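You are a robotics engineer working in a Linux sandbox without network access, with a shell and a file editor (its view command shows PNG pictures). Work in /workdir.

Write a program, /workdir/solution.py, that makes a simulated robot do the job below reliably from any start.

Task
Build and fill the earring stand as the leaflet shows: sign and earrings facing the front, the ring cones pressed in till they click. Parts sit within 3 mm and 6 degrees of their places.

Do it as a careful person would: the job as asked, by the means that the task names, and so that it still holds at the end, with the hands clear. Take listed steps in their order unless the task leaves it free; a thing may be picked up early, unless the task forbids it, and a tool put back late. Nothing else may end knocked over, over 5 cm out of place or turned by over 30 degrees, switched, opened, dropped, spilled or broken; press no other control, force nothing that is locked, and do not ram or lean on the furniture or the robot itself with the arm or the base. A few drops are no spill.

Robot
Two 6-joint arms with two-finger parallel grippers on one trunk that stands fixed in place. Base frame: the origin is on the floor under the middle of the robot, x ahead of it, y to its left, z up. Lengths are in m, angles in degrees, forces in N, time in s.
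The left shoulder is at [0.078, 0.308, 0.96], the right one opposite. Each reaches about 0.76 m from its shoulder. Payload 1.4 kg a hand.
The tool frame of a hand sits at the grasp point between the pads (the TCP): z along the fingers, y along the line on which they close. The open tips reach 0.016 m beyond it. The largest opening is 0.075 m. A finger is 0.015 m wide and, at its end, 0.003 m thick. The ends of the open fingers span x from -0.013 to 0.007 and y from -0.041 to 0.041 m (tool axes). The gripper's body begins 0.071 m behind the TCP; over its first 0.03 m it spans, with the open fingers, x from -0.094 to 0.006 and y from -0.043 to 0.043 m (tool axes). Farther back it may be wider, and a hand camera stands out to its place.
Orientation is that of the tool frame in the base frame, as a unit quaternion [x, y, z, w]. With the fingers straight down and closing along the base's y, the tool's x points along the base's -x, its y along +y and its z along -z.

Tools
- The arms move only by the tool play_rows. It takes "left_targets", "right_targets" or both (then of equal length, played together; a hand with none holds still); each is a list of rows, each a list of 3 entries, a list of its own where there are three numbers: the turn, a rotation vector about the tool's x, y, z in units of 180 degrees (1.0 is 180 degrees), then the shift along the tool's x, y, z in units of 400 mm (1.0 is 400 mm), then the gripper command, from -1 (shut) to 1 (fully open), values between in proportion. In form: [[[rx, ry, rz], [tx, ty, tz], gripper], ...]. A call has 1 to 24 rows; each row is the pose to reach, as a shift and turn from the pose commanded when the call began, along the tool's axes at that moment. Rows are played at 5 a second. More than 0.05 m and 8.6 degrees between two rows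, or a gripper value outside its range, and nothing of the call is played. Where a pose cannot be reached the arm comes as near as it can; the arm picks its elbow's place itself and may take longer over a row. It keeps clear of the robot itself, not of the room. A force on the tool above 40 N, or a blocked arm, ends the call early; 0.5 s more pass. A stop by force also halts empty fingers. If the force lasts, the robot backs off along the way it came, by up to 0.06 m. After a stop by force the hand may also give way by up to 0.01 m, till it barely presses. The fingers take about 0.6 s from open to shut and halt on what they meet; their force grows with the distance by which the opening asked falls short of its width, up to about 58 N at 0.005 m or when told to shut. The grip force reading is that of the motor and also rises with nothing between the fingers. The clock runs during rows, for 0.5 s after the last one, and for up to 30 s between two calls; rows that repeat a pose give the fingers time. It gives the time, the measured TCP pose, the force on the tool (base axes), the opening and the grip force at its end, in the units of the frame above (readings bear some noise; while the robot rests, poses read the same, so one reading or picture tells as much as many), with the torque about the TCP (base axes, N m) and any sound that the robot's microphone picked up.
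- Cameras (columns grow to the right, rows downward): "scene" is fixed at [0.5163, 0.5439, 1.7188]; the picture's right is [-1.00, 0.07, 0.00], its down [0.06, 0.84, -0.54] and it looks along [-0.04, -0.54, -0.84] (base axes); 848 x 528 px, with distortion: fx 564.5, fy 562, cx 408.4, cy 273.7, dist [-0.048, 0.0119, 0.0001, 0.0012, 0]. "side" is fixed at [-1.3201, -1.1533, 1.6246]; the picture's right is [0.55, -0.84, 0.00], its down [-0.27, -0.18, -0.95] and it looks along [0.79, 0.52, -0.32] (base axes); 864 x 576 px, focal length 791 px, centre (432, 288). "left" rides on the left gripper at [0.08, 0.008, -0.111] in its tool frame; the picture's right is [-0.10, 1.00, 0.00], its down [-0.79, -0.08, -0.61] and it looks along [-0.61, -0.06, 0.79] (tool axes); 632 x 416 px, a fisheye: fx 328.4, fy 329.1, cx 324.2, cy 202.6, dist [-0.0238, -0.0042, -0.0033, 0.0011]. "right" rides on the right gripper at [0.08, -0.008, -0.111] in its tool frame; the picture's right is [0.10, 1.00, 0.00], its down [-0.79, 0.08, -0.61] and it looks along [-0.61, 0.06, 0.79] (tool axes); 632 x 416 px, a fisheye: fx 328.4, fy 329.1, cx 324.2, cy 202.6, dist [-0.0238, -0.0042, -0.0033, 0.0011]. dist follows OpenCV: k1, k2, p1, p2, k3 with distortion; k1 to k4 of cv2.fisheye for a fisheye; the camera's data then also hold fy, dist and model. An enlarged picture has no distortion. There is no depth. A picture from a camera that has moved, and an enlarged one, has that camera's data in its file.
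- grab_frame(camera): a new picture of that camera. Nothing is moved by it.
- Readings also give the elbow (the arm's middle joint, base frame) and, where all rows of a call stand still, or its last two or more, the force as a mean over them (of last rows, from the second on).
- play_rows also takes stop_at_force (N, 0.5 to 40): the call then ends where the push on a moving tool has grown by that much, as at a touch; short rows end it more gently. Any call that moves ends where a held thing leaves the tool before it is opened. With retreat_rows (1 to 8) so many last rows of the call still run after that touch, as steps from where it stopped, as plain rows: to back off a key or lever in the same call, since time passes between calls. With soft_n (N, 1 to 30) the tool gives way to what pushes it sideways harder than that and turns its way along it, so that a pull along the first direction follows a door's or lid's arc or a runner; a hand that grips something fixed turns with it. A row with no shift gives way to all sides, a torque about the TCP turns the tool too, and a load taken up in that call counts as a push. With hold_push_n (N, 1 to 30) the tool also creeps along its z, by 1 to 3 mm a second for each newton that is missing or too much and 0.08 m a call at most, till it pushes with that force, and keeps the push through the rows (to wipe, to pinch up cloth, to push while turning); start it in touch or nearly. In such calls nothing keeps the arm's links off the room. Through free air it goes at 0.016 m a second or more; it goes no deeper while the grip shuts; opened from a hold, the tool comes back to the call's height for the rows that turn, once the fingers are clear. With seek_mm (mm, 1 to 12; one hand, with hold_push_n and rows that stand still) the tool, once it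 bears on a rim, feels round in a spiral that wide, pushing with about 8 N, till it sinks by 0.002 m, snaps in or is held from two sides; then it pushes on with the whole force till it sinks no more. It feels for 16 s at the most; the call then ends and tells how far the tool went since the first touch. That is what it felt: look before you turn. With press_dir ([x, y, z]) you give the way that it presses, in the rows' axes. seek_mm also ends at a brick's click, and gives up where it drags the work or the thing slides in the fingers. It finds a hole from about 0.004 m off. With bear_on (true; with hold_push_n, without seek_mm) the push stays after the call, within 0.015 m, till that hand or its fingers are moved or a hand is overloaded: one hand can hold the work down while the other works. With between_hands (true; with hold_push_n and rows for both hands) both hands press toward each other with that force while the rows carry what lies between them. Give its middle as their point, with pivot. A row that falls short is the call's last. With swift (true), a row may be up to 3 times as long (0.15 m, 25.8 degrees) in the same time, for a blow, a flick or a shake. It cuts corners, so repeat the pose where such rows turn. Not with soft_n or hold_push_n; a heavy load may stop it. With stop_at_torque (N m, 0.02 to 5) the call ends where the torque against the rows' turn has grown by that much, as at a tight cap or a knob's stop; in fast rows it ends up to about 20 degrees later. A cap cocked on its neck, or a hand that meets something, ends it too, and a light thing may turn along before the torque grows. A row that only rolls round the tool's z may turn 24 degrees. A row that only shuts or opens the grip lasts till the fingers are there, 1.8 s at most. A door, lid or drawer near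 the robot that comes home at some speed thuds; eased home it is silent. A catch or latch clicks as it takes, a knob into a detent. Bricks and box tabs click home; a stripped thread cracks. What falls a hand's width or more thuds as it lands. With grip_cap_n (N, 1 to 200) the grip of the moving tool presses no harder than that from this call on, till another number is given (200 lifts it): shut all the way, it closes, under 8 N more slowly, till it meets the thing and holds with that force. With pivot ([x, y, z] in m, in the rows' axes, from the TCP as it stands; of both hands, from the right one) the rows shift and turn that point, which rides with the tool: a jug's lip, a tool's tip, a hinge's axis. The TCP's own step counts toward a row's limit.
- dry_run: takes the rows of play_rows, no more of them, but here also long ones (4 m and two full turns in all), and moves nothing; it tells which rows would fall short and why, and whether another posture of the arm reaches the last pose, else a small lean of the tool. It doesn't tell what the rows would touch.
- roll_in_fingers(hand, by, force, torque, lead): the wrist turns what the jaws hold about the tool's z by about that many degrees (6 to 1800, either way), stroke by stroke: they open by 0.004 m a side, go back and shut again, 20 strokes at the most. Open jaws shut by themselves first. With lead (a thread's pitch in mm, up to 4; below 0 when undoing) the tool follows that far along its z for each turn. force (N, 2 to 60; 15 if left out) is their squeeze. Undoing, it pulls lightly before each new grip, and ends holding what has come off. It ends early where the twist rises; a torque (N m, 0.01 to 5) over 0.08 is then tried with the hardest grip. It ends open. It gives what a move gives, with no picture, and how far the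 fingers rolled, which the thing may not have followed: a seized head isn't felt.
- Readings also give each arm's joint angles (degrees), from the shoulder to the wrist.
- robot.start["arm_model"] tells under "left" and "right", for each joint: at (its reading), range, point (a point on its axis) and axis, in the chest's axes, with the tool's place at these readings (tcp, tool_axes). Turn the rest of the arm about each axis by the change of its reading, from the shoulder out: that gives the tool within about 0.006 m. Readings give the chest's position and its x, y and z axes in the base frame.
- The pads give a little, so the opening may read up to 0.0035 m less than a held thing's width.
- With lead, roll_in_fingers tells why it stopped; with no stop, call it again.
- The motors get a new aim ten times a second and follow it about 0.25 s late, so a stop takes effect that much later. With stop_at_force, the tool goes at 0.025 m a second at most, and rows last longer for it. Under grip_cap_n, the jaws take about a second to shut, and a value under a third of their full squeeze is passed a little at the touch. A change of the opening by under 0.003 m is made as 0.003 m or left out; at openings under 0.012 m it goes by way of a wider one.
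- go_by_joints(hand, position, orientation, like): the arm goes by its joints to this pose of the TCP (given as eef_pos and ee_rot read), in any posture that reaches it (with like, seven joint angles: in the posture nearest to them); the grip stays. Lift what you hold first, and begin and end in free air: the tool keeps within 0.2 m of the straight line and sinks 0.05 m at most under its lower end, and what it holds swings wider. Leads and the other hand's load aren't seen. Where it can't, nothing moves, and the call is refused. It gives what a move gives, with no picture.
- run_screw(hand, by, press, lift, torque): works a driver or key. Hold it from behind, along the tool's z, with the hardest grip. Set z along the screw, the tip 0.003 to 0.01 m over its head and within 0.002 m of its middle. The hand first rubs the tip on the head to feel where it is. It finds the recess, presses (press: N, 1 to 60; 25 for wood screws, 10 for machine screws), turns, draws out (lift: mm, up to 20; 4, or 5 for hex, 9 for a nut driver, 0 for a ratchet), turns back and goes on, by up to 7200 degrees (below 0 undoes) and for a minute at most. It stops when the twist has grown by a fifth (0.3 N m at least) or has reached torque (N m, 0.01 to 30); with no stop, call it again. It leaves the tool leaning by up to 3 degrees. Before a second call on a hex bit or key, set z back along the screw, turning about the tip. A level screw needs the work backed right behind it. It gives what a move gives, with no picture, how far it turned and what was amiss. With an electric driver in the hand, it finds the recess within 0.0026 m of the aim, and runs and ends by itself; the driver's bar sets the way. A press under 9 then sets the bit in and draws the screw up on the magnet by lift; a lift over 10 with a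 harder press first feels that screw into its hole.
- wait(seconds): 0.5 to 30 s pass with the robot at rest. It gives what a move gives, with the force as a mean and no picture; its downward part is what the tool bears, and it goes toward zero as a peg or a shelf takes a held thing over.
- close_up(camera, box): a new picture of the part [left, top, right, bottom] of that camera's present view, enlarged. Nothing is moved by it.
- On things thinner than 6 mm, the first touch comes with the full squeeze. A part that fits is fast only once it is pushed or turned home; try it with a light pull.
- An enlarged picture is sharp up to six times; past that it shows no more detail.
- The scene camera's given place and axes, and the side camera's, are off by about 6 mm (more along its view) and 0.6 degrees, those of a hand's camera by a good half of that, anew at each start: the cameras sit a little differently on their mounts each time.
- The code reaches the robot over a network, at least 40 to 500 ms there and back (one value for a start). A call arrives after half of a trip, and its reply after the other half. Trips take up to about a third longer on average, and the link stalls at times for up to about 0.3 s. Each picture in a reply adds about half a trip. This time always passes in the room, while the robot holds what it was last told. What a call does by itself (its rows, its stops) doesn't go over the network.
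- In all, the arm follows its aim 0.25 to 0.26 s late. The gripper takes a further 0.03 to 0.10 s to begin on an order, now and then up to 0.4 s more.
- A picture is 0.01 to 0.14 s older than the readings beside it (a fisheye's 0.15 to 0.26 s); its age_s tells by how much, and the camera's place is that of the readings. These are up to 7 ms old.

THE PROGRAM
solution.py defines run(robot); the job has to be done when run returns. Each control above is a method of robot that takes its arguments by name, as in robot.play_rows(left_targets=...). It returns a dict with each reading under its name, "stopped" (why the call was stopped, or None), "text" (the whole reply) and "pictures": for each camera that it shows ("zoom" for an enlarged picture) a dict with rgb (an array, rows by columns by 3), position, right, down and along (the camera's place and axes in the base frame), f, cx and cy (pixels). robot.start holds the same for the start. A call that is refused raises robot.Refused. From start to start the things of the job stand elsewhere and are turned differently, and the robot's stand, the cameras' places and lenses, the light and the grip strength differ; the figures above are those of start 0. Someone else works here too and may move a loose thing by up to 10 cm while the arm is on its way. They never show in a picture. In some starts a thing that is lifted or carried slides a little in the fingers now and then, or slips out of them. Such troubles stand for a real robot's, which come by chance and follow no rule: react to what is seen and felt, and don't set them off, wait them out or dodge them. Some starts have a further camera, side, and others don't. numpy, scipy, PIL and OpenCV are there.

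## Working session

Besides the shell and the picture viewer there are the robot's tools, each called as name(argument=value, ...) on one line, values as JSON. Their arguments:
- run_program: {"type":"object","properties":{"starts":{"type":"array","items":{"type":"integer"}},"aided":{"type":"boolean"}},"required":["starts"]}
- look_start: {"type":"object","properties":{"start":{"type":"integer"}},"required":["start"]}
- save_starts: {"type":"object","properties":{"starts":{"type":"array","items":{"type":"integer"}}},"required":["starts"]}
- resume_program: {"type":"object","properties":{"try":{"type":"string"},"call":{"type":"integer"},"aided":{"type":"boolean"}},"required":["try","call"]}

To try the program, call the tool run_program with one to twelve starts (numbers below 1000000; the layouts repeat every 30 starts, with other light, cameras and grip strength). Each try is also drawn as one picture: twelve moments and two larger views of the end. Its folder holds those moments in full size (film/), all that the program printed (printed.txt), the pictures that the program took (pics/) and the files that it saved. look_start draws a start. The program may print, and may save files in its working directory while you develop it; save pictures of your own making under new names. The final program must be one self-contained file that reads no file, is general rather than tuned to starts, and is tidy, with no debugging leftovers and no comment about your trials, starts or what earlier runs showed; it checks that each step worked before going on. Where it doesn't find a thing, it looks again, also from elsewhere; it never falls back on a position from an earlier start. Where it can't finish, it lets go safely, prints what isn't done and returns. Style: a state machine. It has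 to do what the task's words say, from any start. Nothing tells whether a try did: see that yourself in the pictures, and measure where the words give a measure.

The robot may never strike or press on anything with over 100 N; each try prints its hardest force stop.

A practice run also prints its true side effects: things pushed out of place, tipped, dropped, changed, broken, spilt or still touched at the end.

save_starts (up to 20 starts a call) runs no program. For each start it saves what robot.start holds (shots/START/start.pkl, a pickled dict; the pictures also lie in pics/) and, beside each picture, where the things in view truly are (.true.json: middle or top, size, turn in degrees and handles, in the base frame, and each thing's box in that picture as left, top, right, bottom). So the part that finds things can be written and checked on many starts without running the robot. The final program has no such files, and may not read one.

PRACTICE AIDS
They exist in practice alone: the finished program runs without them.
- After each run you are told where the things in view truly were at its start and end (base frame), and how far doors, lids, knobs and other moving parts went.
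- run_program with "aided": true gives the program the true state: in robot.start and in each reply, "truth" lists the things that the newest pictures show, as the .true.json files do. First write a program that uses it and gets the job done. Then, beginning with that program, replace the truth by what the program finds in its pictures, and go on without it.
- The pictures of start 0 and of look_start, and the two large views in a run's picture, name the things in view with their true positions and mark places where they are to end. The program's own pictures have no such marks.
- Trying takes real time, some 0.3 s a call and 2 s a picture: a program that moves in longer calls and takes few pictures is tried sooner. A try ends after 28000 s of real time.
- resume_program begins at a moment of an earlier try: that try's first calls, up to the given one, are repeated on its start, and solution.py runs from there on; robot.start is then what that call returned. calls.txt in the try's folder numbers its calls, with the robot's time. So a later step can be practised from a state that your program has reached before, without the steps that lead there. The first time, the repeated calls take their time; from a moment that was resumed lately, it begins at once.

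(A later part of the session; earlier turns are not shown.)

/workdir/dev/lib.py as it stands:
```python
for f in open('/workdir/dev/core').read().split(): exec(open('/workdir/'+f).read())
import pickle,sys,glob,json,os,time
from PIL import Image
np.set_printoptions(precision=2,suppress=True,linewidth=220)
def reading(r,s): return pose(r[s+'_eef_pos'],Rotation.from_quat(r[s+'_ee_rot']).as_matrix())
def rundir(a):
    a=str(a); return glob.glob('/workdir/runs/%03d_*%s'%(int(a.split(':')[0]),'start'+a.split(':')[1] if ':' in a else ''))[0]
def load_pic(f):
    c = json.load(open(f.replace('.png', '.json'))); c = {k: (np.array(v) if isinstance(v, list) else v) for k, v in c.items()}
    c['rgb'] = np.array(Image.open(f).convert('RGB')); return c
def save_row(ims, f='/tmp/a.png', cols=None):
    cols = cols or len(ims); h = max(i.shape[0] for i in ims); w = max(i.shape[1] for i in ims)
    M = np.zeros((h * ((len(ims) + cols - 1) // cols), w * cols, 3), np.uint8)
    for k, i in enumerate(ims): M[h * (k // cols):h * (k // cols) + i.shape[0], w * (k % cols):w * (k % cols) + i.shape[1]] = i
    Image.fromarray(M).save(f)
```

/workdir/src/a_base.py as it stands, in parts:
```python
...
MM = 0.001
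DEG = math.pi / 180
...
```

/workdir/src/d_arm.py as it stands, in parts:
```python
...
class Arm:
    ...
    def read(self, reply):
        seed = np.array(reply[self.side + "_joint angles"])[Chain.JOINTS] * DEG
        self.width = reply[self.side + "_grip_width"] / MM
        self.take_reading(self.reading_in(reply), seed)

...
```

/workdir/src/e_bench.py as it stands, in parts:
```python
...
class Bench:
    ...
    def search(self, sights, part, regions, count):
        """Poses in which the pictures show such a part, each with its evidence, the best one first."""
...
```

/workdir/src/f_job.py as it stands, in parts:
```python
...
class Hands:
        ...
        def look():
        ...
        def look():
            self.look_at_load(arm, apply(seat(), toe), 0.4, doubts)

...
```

View /tmp/a.png

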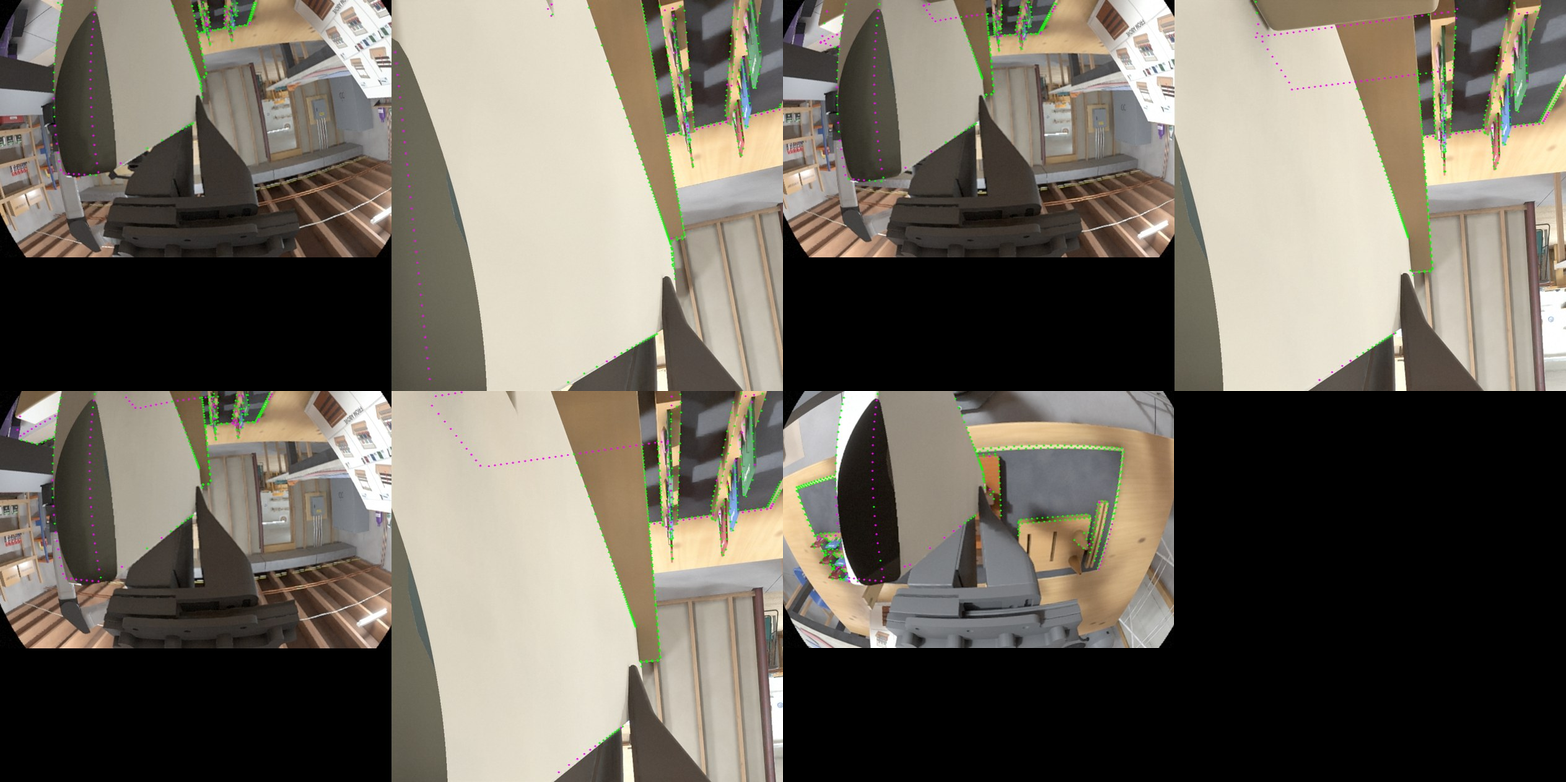

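```bash
cd /workdir; cat > dev/stats.py <<'E'
exec(open('/workdir/dev/lib.py').read())
import re,collections
S=collections.defaultdict(list)
for run in sys.argv[1:]:
  for d in sorted(glob.glob('/workdir/runs/%03d_*'%int(run))):
    cur=None
    for l in open(d+'/log.txt'):
        m=re.search(r'\[(\d+)\] +===== (\w+) (.*?) (left|right) \[(.*?)\] \[(.*?)\] \[(.*?)\]',l)
        if m: cur=dict(s=d.split('start')[1],call=int(m[1]),what=m[2],arm=m[4][0],lean=round(math.acos(-float(m[5].split()[2]))/DEG),grip=m[7],press=0,fail=0,hover=0,trouble=0); S[m[3]].append(cur)
        elif cur:
            cur['press']+=' pressed ' in l; cur['fail']+='FAILED' in l; cur['hover']+='hover' in l; cur['trouble']+='TROUBLE' in l
for k,v in S.items():
    v=[c for c in v if c['what']=='fit_in' and c['press']]
    if v: print(k,len(v),'presses',dict(collections.Counter(c['press'] for c in v)),'fails',dict(collections.Counter(c['fail'] for c in v)),'hovers %.1f'%np.mean([c['hover'] for c in v]),'leans',dict(collections.Counter((c['arm'],c['lean']) for c in v)))
    for c in v:
        if c['press']>2 or c['fail']: print('     ',c)
E
python3 dev/stats.py 26; cat > dev/t_sign.py <<'E'
exec(open('/workdir/dev/lib.py').read())
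import re
for d in sorted(glob.glob('/workdir/runs/%03d_*'%int(sys.argv[1]))):
    log=pickle.load(open(d+'/log.pkl','rb')); T=open(d+'/log.txt').read()
    m=re.search(r'===== fit_in sign (.*?)\n.*?\[(\d+)\] +hover[^\n]*\n(?:[^\n]*look[^\n]*\n)\[(\d+)\] +(\[.*?)\n +pressed',T,re.S)
    if not m: continue
    a,b=int(m[2]),int(m[3]); out=[]
    for i in range(a,b):
        tr=log[i][2].get('truth'); 
        if log[i][0]!='play_rows': continue
        ch=[np.array(t['centre']) for t in tr if 'cheek' in t['name']]; ra=[np.array(t['centre']) for t in tr if 'rail' in t['name']]; sg=[np.array(t['centre']) for t in tr if 'sign' in t['name']]
        if len(ch)<2 or not sg: continue
        u=(ch[1]-ch[0])*[1,1,0]; u/=np.linalg.norm(u); u*=np.sign(u[1]); mid=(ch[0]+ch[1])/2
        if not out: m0=mid
        out.append('%.0f/%.0f/%.0f'%((sg[0]-m0)@u/MM,(mid-m0)@u*1.7/MM,(sg[0][2]-0.928)/MM))
    print(d[-2:],m[1][:70]); print('    sign y/cheek top y/height',*out); print('    model y',*[x.split()[1] for x in re.findall(r'\[(.*?)\]',m[4])])
E
python3 dev/t_sign.py 26
```

```text
rail 32 presses {1: 30, 5: 2} fails {0: 30, 1: 2} hovers 4.0 leans {('r', 30): 5, ('r', 20): 12, ('l', 30): 3, ('l', 20): 9, ('l', 40): 1, ('r', 40): 2}
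      {'s': '63', 'call': 237, 'what': 'fit_in', 'arm': 'r', 'lean': 20, 'grip': ' 0.  0. 21.', 'press': 5, 'fail': 1, 'hover': 5, 'trouble': 1}
      {'s': '70', 'call': 215, 'what': 'fit_in', 'arm': 'r', 'lean': 20, 'grip': '  0. -40.  21.', 'press': 5, 'fail': 1, 'hover': 6, 'trouble': 0}
cheek 24 presses {1: 23, 5: 1} fails {0: 23, 4: 1} hovers 4.2 leans {('l', 42): 20, ('r', 42): 1, ('r', 58): 2, ('l', 50): 1}
      {'s': '75', 'call': 121, 'what': 'fit_in', 'arm': 'l', 'lean': 42, 'grip': '64.  0. 36.', 'press': 5, 'fail': 4, 'hover': 10, 'trouble': 0}
sign 11 presses {1: 11} fails {0: 11} hovers 4.4 leans {('l', 56): 11}
card 80 presses {1: 78, 2: 2} fails {0: 77, 1: 3} hovers 3.0 leans {('r', 50): 9, ('r', 42): 68, ('r', 58): 2, ('l', 58): 1}
      {'s': '63', 'call': 673, 'what': 'fit_in', 'arm': 'r', 'lean': 42, 'grip': '-4.  0. 47.', 'press': 2, 'fail': 1, 'hover': 4, 'trouble': 0}
      {'s': '67', 'call': 577, 'what': 'fit_in', 'arm': 'r', 'lean': 42, 'grip': '-4.  0. 47.', 'press': 1, 'fail': 1, 'hover': 8, 'trouble': 6}
      {'s': '78', 'call': 684, 'what': 'fit_in', 'arm': 'r', 'lean': 42, 'grip': '-4.  0. 47.', 'press': 2, 'fail': 1, 'hover': 3, 'trouble': 0}
ring cone 10 presses {2: 4, 1: 6} fails {1: 4, 0: 6} hovers 4.5 leans {('l', 24): 6, ('l', 45): 3, ('l', 35): 1}
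      {'s': '63', 'call': 729, 'what': 'fit_in', 'arm': 'l', 'lean': 24, 'grip': ' 0.  0. 20.', 'press': 2, 'fail': 1, 'hover': 4, 'trouble': 0}
      {'s': '63', 'call': 801, 'what': 'fit_in', 'arm': 'l', 'lean': 24, 'grip': ' 0.  0. 20.', 'press': 2, 'fail': 1, 'hover': 7, 'trouble': 0}
      {'s': '78', 'call': 781, 'what': 'fit_in', 'arm': 'l', 'lean': 24, 'grip': ' 0.  0. 20.', 'press': 2, 'fail': 1, 'hover': 5, 'trouble': 0}
      {'s': '89', 'call': 786, 'what': 'fit_in', 'arm': 'l', 'lean': 24, 'grip': ' 0.  0. 20.', 'press': 2, 'fail': 1, 'hover': 4, 'trouble': 0}
61 left [ 0.   -0.83 -0.56] [506.6  14.3 906. ] [ 0.  0. 36.]
    sign y/cheek top y/height -6/0/30 -6/1/30 -5/1/30 -1/2/23 -1/1/18 -7/-3/12 -4/-1/12 1/4/12 5/8/12 7/9/12 9/11/12 11/13/11 12/13/11 17/15/8 12/11/0 3/3/0 2/3/0 1/1/0
    model y -4.3 -5.2 -1.5 -2.6 -3.7 -0.3 5.2 9.5 11.7 13.8 16.2 17.4 21.6 15.5 3.5
63 left [ 0.   -0.83 -0.56] [498.3  36.9 905.9] [ 0.  0. 36.]
    sign y/cheek top y/height -5/0/31 -5/-0/30 -5/-0/30 -3/2/28 -1/2/18 -6/-3/12 -4/0/12 1/3/12 5/7/12 7/9/12 10/12/12 11/13/11 13/14/11 17/17/6 12/12/0 2/3/0 -1/-0/0 -1/-0/0
    model y -4. -4.8 -4.1 -2.4 -6. -1.3 3.9 8.3 10.6 13. 14.9 16.9 20.9 14.2 2.3
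64 left [ 0.   -0.83 -0.56] [504.9 -65.3 906.7] [ 0. 45. 36.]
    sign y/cheek top y/height -4/0/30 -2/3/30 -2/3/30 -1/3/30 2/5/17 -0/2/2 1/2/0 3/3/0 4/3/0 4/3/0 5/5/0
    model y -3. -2.8 -3.1 1.5 1.4 3.9 5.5 5.4
67 left [ 0.   -0.83 -0.56] [501.6 -78.2 906.3] [ 0. 45. 36.]
    sign y/cheek top y/height -7/0/30 -5/1/30 -5/2/30 -1/2/20 -2/2/17 -5/-2/12 -2/2/12 3/5/12 7/8/12 9/10/11 10/12/11 13/14/11 15/14/11 17/16/5 12/12/0 4/5/0 3/3/0 2/3/0
    model y -3.2 -4.2 -1.9 -3.1 -4.1 1.4 6.2 10.5 12.7 14.1 16.3 19.1 21.3 15.3 4.7
70 left [ 0.   -0.83 -0.56] [499.4  87.3 905.1] [ 0.  0. 36.]
    sign y/cheek top y/height -7/0/30 -7/0/30 -7/0/30 -6/0/30 -1/2/20 -7/-3/12 -5/-2/12 -1/2/12 4/5/12 6/8/12 9/10/12 11/12/11 15/14/3 15/14/2 12/11/0 -1/0/0 -1/0/0 0/0/0
    model y -5.3 -5.4 -6.2 -1.1 -6.3 -1.8 2.1 7.2 10. 12.7 14.6 18.5 18.6 13.9 0.7
75 left [ 0.   -0.83 -0.56] [503.6  13.8 905.5] [ 0.  0. 36.]
    sign y/cheek top y/height 1/0/0 0/0/0 0/0/0 0/0/0 0/0/0 0/0/0 0/0/0 0/0/0 0/0/0
    model y 0. -0.5 -1.7 -1.2 -0.2 0.2
78 left [ 0.   -0.83 -0.56] [505.  -20.  904.3] [ 0. 45. 36.]
    sign y/cheek top y/height -7/0/30 -7/0/30 -6/1/30 -5/2/30 -2/2/17 -5/-2/12 -3/2/12 2/5/12 5/8/12 9/10/12 10/12/11 13/14/11 14/15/11 17/16/4 12/12/0 4/3/0 2/2/0 3/2/0
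    model y -4.4 -5.1 -5. -1.7 -3.4 0.8 6.1 9.6 12.4 14.2 16.8 18.5 21.3 16.3 4.4
81 left [ 0.   -0.83 -0.56] [506.4  13.1 906.2] [ 0.  0. 36.]
    sign y/cheek top y/height -11/0/30 -11/0/30 -11/0/30 -5/3/19 -6/2/14 -11/-3/12 -8/-0/12 -3/3/12 1/7/12 4/10/12 5/12/12 7/14/12 8/14/12 11/15/12 8/13/12 -4/2/12 -6/0/12 -6/0/12
    model y -6. -7.5 -2. -4.1 -6.7 -1.8 3.7 7.7 11.1 12.3 14.6 16. 18.2 13.5 0.1
83 left [ 0.   -0.83 -0.56] [509.9  15.7 907.4] [ 0.  0. 36.]
    sign y/cheek top y/height -5/0/30 -4/0/30 -4/2/30 -1/2/22 -1/2/19 -5/-1/12 -3/1/12 2/5/12 6/9/12 9/12/12 10/13/11 12/14/11 14/15/11 17/17/3 13/12/0 3/3/0 1/2/0 1/2/0
    model y -3.8 -4.6 -2.6 -3.3 -5.7 -0.7 3.9 9.3 11.7 13.3 15.2 16.8 20.4 14.7 2.6
85 left [ 0.   -0.83 -0.56] [515.2  11.1 904.7] [ 0.  0. 36.]
    sign y/cheek top y/height -5/0/30 -4/0/30 -4/0/30 2/3/23 0/3/20 -2/-0/3 -1/-1/0 1/2/0 1/2/0 2/2/0 3/2/0
    model y -4.5 -5.6 -0. -2.2 0.7 2. 4.3 3.5
89 left [ 0.   -0.83 -0.56] [503.2  11.7 905.4] [ 0.  0. 36.]
    sign y/cheek top y/height -3/0/30 -3/0/30 -3/0/30 -2/0/30 3/3/13 -1/-1/2 -1/0/0 -0/0/0 1/0/0 1/0/0 1/0/0
    model y -4.6 -5.7 -5.9 0.1 -2.6 -0.8 0.2 -0.2
```

```bash
cd /workdir; grep -H -E '\] +base \[' runs/026_*/log.txt | cut -c10-90; grep -v -E '~cand|~review| look' runs/026_start75/log.txt | awk -F'[][]' '$2>=121 && $2<=260 || /pressed/&&p {p=1; print; next} {p=0}' | cut -c1-250 | head -34
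```

```text
start61/log.txt:[95]    base [ 3.7 -4.4  0. ] [ 0.   0.  -1.8]
start63/log.txt:[65]    base [3.9 3.2 0. ] [0.  0.  1.9]
start67/log.txt:[70]    base [ 4.3 -4.9  0. ] [ 0.   0.  -1.6]
start70/log.txt:[78]    base [1.5 4.4 0. ] [0.  0.  1.7]
start75/log.txt:[74]    base [ 5.7 -2.7  0. ] [ 0.   0.  -1.9]
start78/log.txt:[106]    base [ 7.7 -6.3  0. ] [ 0.   0.  -2.7]
start80/log.txt:[99]    base [ 7.2 -3.8  0. ] [ 0.   0.  -2.2]
start81/log.txt:[113]    base [ 4.5 -3.8  0. ] [ 0.   0.  -1.7]
start83/log.txt:[96]    base [ 5.7 -3.9  0. ] [ 0.   0.  -1.4]
start85/log.txt:[97]    base [ 7.4 -5.9  0. ] [ 0.  0. -2.]
start89/log.txt:[103]    base [ 6.9 -6.3  0. ] [ 0.  0. -2.]
[121]    sits right cheek [ 0.2 -0.1 -0.1] [ 0.  -0.1  0.1]
[121]    ===== fit_in cheek left [ 0.67  0.   -0.74] [378.5 115.2 770.6] [64.  0. 36.]
[128]    hover [1.5 0.5 1.5] [ 0.4 -0.4  0.3]
[130]    grip 5.5 [0.5 0.2 0.4] [-0.2 -0.4 -0.2]
[139]    hover [-0.7 -1.9 -0.1] [-0.3  0.3 -0.2]
[142]    hover [-1.3  2.6 -1.9] [0.2 0.6 0.2]
[145]    hover [-0.7  0.4 -0.9] [ 0.2  0.5 -0.1]
[160]    [ 0.3 -5.1 17.7] [ 0.4 -2.7 17.7] [-3.2  2.7 13.8] [-3.1  3.2 12.8] [-4.6  2.6  8.2] [-0.8  0.1  8.5] [1.4 0.6 8.7] [4.2 0.8 8.4] [3.9 0.4 6.3] [ 3.2 -0.2  5.5]
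      pressed [ 3.  -0.2  3.7] [-0.1 -1.   0.2]
[160]    FAILED [0. 0. 0.] [0. 0. 0.]
[167]    hover [-2.  -1.8 -1.1] [-0.1  0.4 -0.3]
[170]    hover [-0.4  1.  -0.6] [-0.   0.6  0. ]
[185]    [-5.9  0.1  8.7] [-6.4 -2.4  8.4] [-6.5 -3.7  8.1] [-6.4 -4.6  8.1] [-4.3 -2.7  7.8] [-2.6 -0.3  7.9] [2.  0.3 7.7] [2.5 0.3 7.9] [2.2 0.1 5.8] [ 1.5 -0.2  5.1]
      pressed [ 2.4 -0.8  5.1] [ 0.2 -0.1  0.5]
[185]    FAILED [0. 0. 0.] [0. 0. 0.]
[192]    hover [-0.6  1.1 -1.3] [0.1 0.3 0.3]
[207]    [-7.7 -0.4  7.6] [-6.3  0.9  7.6] [-5.8  1.6  7.6] [-5.2  2.7  7.3] [-4.7  2.3  7.6] [-3.4  0.4  7.8] [1.4 0.6 8.6] [2.9 0.4 8.1] [2.4 0.3 5.3] [2.2 0.2 4.7]
      pressed [ 2.6 -0.   4.7] [ 0.4 -0.1  0.1]
[207]    FAILED [0. 0. 0.] [0. 0. 0.]
[214]    hover [-0.1  0.3  0. ] [ 0.2  0.6 -0.3]
[229]    [-6.1 -1.4  8.2] [-6.4 -2.5  7.8] [-6.4 -3.9  7.9] [-6.3 -4.7  7.8] [-3.5 -2.5  7.4] [-1.8 -0.4  7.6] [1.5 0.1 8. ] [3.5 0.2 7.9] [ 2.9 -0.3  5.5] [ 2.3 -0.6  4.9]
      pressed [ 3.3 -0.4  4.2] [-0.5 -0.6  0.4]
[229]    FAILED [0. 0. 0.] [0. 0. 0.]
[236]    hover [-1.4  0.5 -1.3] [-0.   0.7  0.2]
[239]    hover [-1.  -0.1 -0.2] [-0.1  0.6 -0.3]
[254]    [-0.1 -4.2 15.4] [ 0.3 -2.1 15.2] [-5.6  2.  10.3] [-6.4  2.5  7.7] [-4.9  1.7  7.2] [-2.5  0.1  7.4] [0.7 0.1 7.6] [4.  0.5 7.4] [ 2.8 -0.8  4.9] [ 2.5 -0.6  4.1]
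      pressed [ 2.9 -0.1  3.3] [-0.3 -0.5  0.2]
[259]    sits left cheek [ 0.2 -0.1  0. ] [0.1 0.  0.1]
[259]    ===== fit_in rail left [ 0.   -0.5  -0.87] [469.5  14.7 837.9] [ 0.  0. 21.]
```

```bash
cd /workdir; cat > dev/seg.sh <<'E'
#!/bin/bash
# seg.sh run start from to [width]
grep -v -E "~cand|~review${6:-| look}" /workdir/runs/$(printf %03d $1)_start$2/log.txt | awk -F'[][]' -v a=$3 -v b=$4 '/^\[/{p=($2>=a && $2<=b)} p' | cut -c1-${5:-250}
E
chmod +x dev/seg.sh; dev/seg.sh 26 63 250 345; echo; dev/seg.sh 26 70 230 310; echo; dev/seg.sh 26 63 745 800;  dev/seg.sh 26 89 795 840
```

```text
[254]    TROUBLE the rail has slid in the fingers [0. 0. 0.] [0. 0. 0.]
[260]    hover [ 1.9 -1.6  0.9] [-0.3  0.2  0.1]
[263]    hover [ 0.6  0.  -0.3] [ 0.2  0.3 -0.3]
[279]    [ 3.9 -3.3 12.2] [ 2.3 -2.3 12.4] [ 0.9 -2.4 12. ] [-4.  -2.3 11.8] [-3.1 -4.6  6.1] [-2.6 -3.9  6. ] [-2.1 -0.7  6.4] [-2.8  4.8  5.5] [-3.2  4.8  1.7] [-2.9  2.9  1.1] [-1.2  0.3  0.9]
      pressed [-0.4  2.5  2.2] [ 0.6 -0.3  0. ]
[288]    [-0.5  0.   1.4] [-0.3 -1.9  0.9] [-1.2 -3.9  1. ] [-0.3 -1.7  1.4] [-0.9  0.7  1.3]
      pressed [-0.1  2.2  1.8] [ 1.5 -0.6  0.2]
[297]    [-1.9  3.7  1.3] [-1.6  5.   1.5] [-1.5  6.4  1.9] [-1.6  5.1  1.5] [0.2 2.3 1.2]
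      pressed [0.2 2.8 1.5] [ 1.1 -0.7  0.1]
[306]    [-0.   0.3  0.8] [-0.4 -2.1  0.5] [-1.1 -3.7  0.4] [ 0.1 -1.3  0.8] [-0.9  1.2  0.7]
      pressed [0.1 2.  1.2] [ 1.1 -0.1  0.1]
[306]    FAILED [0. 0. 0.] [0. 0. 0.]
[313]    hover [-2.1 -0.8 -2.3] [-0.1 -0.2  0.4]
[316]    hover [ 0.7 -0.8 -1.1] [-0.1 -0.1 -0. ]
[330]    [1.7 1.3 6.6] [0.  2.7 6.6] [-0.7  3.2  6.4] [-4.8  2.8  1.5] [-4.   2.6  0.9] [-1.2 -0.1  0.8] [-1.1 -1.3  0.6] [-1.1 -0.8  0.5] [-1.3  0.7  0.6]
      pressed [-0.8  1.8  1.7] [0.4 0.9 0.1]
[335]    sits bottom rail [-0.6 -0.2 -0.1] [-0.1 -0.3  0.1]
[335]    ===== fit_in sign left [ 0.   -0.83 -0.56] [498.3  36.9 905.9] [ 0.  0. 36.]
[343]    hover [ 1.3 -1.6  2. ] [-0.9 -0.2 -0.3]
[345]    grip 4.2 [-2.6  0.1 -1.6] [ 0.2 -0.1 -0.3]

[238]    hover [ 1.  -2.  -0.4] [-0.2  0.2 -0. ]
[241]    hover [-0.9  0.7 -0.9] [ 0.1 -0.2  0.1]
[257]    [ 1.8 -6.4  9.4] [ 0.2 -4.8  9.4] [-2.  -4.9  9. ] [-3.3 -5.3  8.6] [-1.  -7.1  7.3] [-0.6 -5.1  7.8] [-1.9 -0.3  8.3] [-2.1  2.3  8.1] [-2.5  6.5  4.6] [-0.8  5.   3.8] [ 0.4 -0.9  2.9]
      pressed [0.9 0.9 4.6] [-1.  -1.1  0.4]
[266]    [ 1.7 -5.2  3.4] [ 2.  -6.9  4.2] [ 1.4 -8.7  4.4] [ 2.  -6.4  5. ] [ 0.6 -3.6  4.3]
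      pressed [ 0.9 -3.   5.5] [-0.4 -0.8  0.4]
[275]    [-0.7  0.7  4.7] [-1.2  3.2  3.8] [-1.8  7.7  4.6] [-0.   5.7  4.1] [ 1.3 -0.   3.4]
      pressed [0.7 0.5 4.7] [-1.1 -1.4  0.5]
[284]    [ 1.5 -4.8  3.6] [ 1.7 -6.6  4.3] [ 1.3 -8.8  4.3] [ 1.9 -6.2  4.9] [ 0.4 -3.7  4.6]
      pressed [ 0.8 -2.2  5.6] [-0.5 -0.8  0.4]
[284]    FAILED [0. 0. 0.] [0. 0. 0.]
[291]    hover [ 0.2 -1.5  1.1] [ 0.  0. -0.]
[294]    hover [-1.  -0.9 -1.1] [0.  0.1 0.1]
[309]    [3.3 2.1 9.7] [0.9 3.1 9.4] [-0.1  3.4  9.7] [-4.3  2.6  4.1] [-2.5  2.9  3.4] [-0.  -1.6  3.2] [ 0.4 -4.7  2.5] [-0.4 -8.  -2.2] [ 0.  -5.6 -1.3] [-1.2 -2.7 -1.4]
      pressed [-0.3 -2.2  0.2] [-0.1  0.6 -0.1]

[758]    hover [ 0.4  0.9 -1. ] [ 0.4  0.2 -0.2]
[771]    [ 0.3 -1.5 10.2] [ 1.3 -1.4 10.3] [ 2.1 -1.1 10.4] [ 3.4 -1.4 10.9] [ 2.  -1.2 10.2] [ 0.9 -1.2  9.1]
      pressed [ 2.1 -1.2  9.9] [-0.3 -0.4 -0.3]
[771]    FAILED [0. 0. 0.] [0. 0. 0.]
[778]    hover [-0.4  0.5  0.2] [-0.1  0.4 -0.1]
[791]    [-2.4 -0.1  6.4] [-0.9  0.6  4.9] [-0.4  0.8  4.6] [0.3 0.8 4.5] [0.3 0.6 0.6] [-0.4  0.3  0.6]
      pressed [-0.4  0.8  1.4] [-0.2  0.2 -0.8]
[792]    press 8  [-2.3  0.4 -0. ] [ 0.1  0.4 -0.7]
[793]    press 11  [-2.2  0.8 -0.7] [-0.   0.6 -0.4]
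[794]    press 14  [-3.   0.3 -1.3] [ 0.1  0.7 -0.4]
[795]    press 18 snap [-4.7  0.6 -2.9] [ 0.2  1.1 -0.4]
[795]    grip 24.3 [ 1.1  0.  -1.3] [-0.3 -0.1 -0.2]
[807]    hover [ 1.9  1.5 -0.1] [ 0.2 -0.2 -0.2]
[812]    hover [ 0.6 -0.8 -0.1] [-0.1  0.3  0.1]
[825]    [-1.1  0.5  9.2] [1.3 1.  8.9] [2.1 1.6 8.8] [2.8 2.  9. ] [ 2.8 -0.6  8.9] [ 1.6 -1.8  8.1]
      pressed [0.6 0.2 8.4] [-0.9 -0.2 -0.6]
[825]    FAILED [0. 0. 0.] [0. 0. 0.]
[834]    hover [ 0.7  0.7 -0.1] [ 0.1  0.2 -0.3]
```

```bash
cd /workdir; ls; ls src dev; wc -l src/*; cat dev/core; cat dev/mk.sh; cat dev/ed.py; cat dev/e11.py; cat src/dev.py
```

```text
__pycache__
bp.py
dev
mont.py
old
pics
runs
shots
solution.py
src
start0
summ.py
dev:
D.json
an6.py
ba.py
cal.py
calls.py
core
e1.py
e10.py
e11.py
e12.py
e13.py
e14.py
e2.py
e3.py
e4.py
e5.py
e6.py
e7.py
e8.py
e9.py
ed.py
events.py
feas.py
fing.py
kin.py
lay.py
lib.py
lifts.py
mk.sh
seg.sh
show.py
stats.py
stiff.py
sv.py
t_col.py
t_flat.py
t_hand.py
t_ho.py
t_kit.py
t_kit2.py
t_leaf.py
t_like.py
t_near.py
t_rail.py
t_reach.py
t_sign.py
t_slid.py
t_sv.py
truth.py

src:
a_base.py
b_shapes.py
b_shapes_dev.py
c_finder.py
c_vision.py
d_arm.py
d_screen.py
dev.py
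devview.py
e_bench.py
exp_arm.py
f_job.py
   143 src/a_base.py
   249 src/b_shapes.py
   146 src/b_shapes_dev.py
    86 src/c_finder.py
   275 src/c_vision.py
   185 src/d_arm.py
    20 src/d_screen.py
    64 src/dev.py
    19 src/devview.py
   437 src/e_bench.py
    30 src/exp_arm.py
   481 src/f_job.py
  2135 total
src/a_base.py src/b_shapes.py src/c_vision.py src/c_finder.py src/d_arm.py src/e_bench.py src/f_job.py
#!/bin/bash
# usage: mk.sh part... ; concatenates into solution.py
cd /workdir; cat "$@" > solution.py; python3 -m py_compile solution.py && python3 -m pyflakes solution.py 2>/dev/null; echo built $(wc -l < solution.py)
def sub(f,a,b,n=1):
    f='/workdir/src/'+f if not f.startswith('dev/') else '/workdir/'+f
    s=open(f).read(); assert a in s,(f,a); open(f,'w').write(s.replace(a,b,n))
def cut(f,a,b,new):
    f='/workdir/src/'+f; s=open(f).read(); i=s.index(a); j=s.index(b,i+1) if b else len(s); open(f,'w').write(s[:i]+new+s[j:])
Job.PATIENCE=5
def experiment(robot):
    job=Job(robot); job.run(); dlog('END',[s.name for s in job.seats if not s.part]); dlog([c.colour for c in job.bench.cards])


import pickle, time, traceback
from PIL import Image
np.set_printoptions(precision=2, suppress=True, linewidth=200)
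class Rec:
    """Development wrapper: logs every call and reply."""
    def __init__(self, robot):
        self._r = robot; self.start = robot.start; self.Refused = robot.Refused
        self.log = [('start', {}, self._slim(robot.start))]
    def _slim(self, r):
        d = {k: v for k, v in r.items() if k != 'pictures'}
        d['pictures'] = {c: {k: v for k, v in p.items() if k != 'rgb'} for c, p in r.get('pictures', {}).items()}
        return d
    def __getattr__(self, name):
        f = getattr(self._r, name)
        def g(**kw):
            r = f(**kw)
            self.log.append((name, kw, self._slim(r)))
            return r
        return g
    def save(self):
        pickle.dump(self.log, open('log.pkl', 'wb'))
LOG = []; LOOKS = [0]; REC = [None]
def dlog(*a):
    LOG.append('[%d] ' % (len(REC[0].log) - 1) + ' '.join(str(x) for x in a)); open('log.txt', 'a').write(LOG[-1] + '\n')
def draw_fit(fit, scale=1.0):
    out = []; k = 0
    for m in fit.marks:
        im = np.clip(255 * (m.view.rgb / 255) ** 0.7, 0, 255).astype(np.uint8)
        n = len(m.edge); w = fit.weight[0][k:k + n]; p = m.pixels + m.normal * (fit.target[0] - fit.miss)[k:k + n, None]; k += n
        for q, ww in zip(p, w):
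            cv2.circle(im, tuple((q * 16).astype(int).tolist()), 16, (0, 255, 0) if ww > 0.25 else (255, 0, 255), -1, cv2.LINE_AA, 4)
        out.append(im)
    h = max(i.shape[0] for i in out)
    return np.hstack([np.pad(i, ((0, h - i.shape[0]), (0, 0), (0, 0))) for i in out])
_look = Bench.look
def look(self, arm, focus, doubts=None, *a, **kw):
    before = arm.tool; t = time.process_time(); was = {b: b.local for b in doubts or {}}
    try: return _look(self, arm, focus, doubts, *a, **kw)
    finally:
        LOOKS[0] += 1; f = self.fit
        Image.fromarray(draw_fit(f)).save('look%03d.jpg' % LOOKS[0], quality=88)
        pickle.dump(dict(views=[{k: v for k, v in vars(x).items() if k not in ('rgb', 'tone')} for x in f.sights[0].views], call=len(REC[0].log) - 1, camera=arm.camera.frame, mount=arm.mount, width=arm.width,
            tray=self.tray.frame, parts=[(p.name, p.frame, p.colour, p is arm.load) for p in self.parts]), open('look%03d.pkl' % LOOKS[0], 'wb'))
        dlog('     look%03d' % LOOKS[0], arm.side[0], '%.2f/%d' % f.agreement(), 'cam %.1f %.1f' % tuple(gap(arm.tool, before) / (MM, DEG)),
             ' '.join('%s %.2f/%d moved %.1f %.1f' % (getattr(b, 'name', 'tray'), *f.agreement(b), *(gap(b.local, was[b]) / (MM, DEG))) for b in was), '%.1fs' % (time.process_time() - t))
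Bench.look = look
def bnote(self, what, value, body, fit):
    fr = body.frame
    dlog('      ~' + what, getattr(body, 'name', ''), '%.2f' % value, (apply(fr, np.mean(body.shape.bounds, 0)) / MM).round(), (rotvec(fr) / DEG).round(), '' if fit is None else '%.2f/%d ev %.0f' % (*fit.agreement(), fit.evidence))
Bench.note = bnote
Hands.note = lambda self, what, error: dlog('  ', what, (error[:3] / MM).round(1), (error[3:] / DEG).round(1))
def run(robot):
    robot = REC[0] = Rec(robot)
    try: experiment(robot)
    except Exception:
        dlog(traceback.format_exc()); print(traceback.format_exc().strip().split("\n")[-1][-200:])
        robot.wait(seconds=1.0); robot.grab_frame(camera='scene'); robot.grab_frame(camera='left'); robot.grab_frame(camera='right')
    robot.save()
def true_near(part):
    tr=[r for n,k,r in REC[0].log if 'truth' in r][-1]['truth']; c=apply(part.frame,np.mean(part.shape.bounds,0))
    if not tr: return None
    t=min(tr,key=lambda t:np.linalg.norm(np.array(t['centre'])-c)); return t['name'],t['centre'],t['yaw'],t.get('tilt')
```

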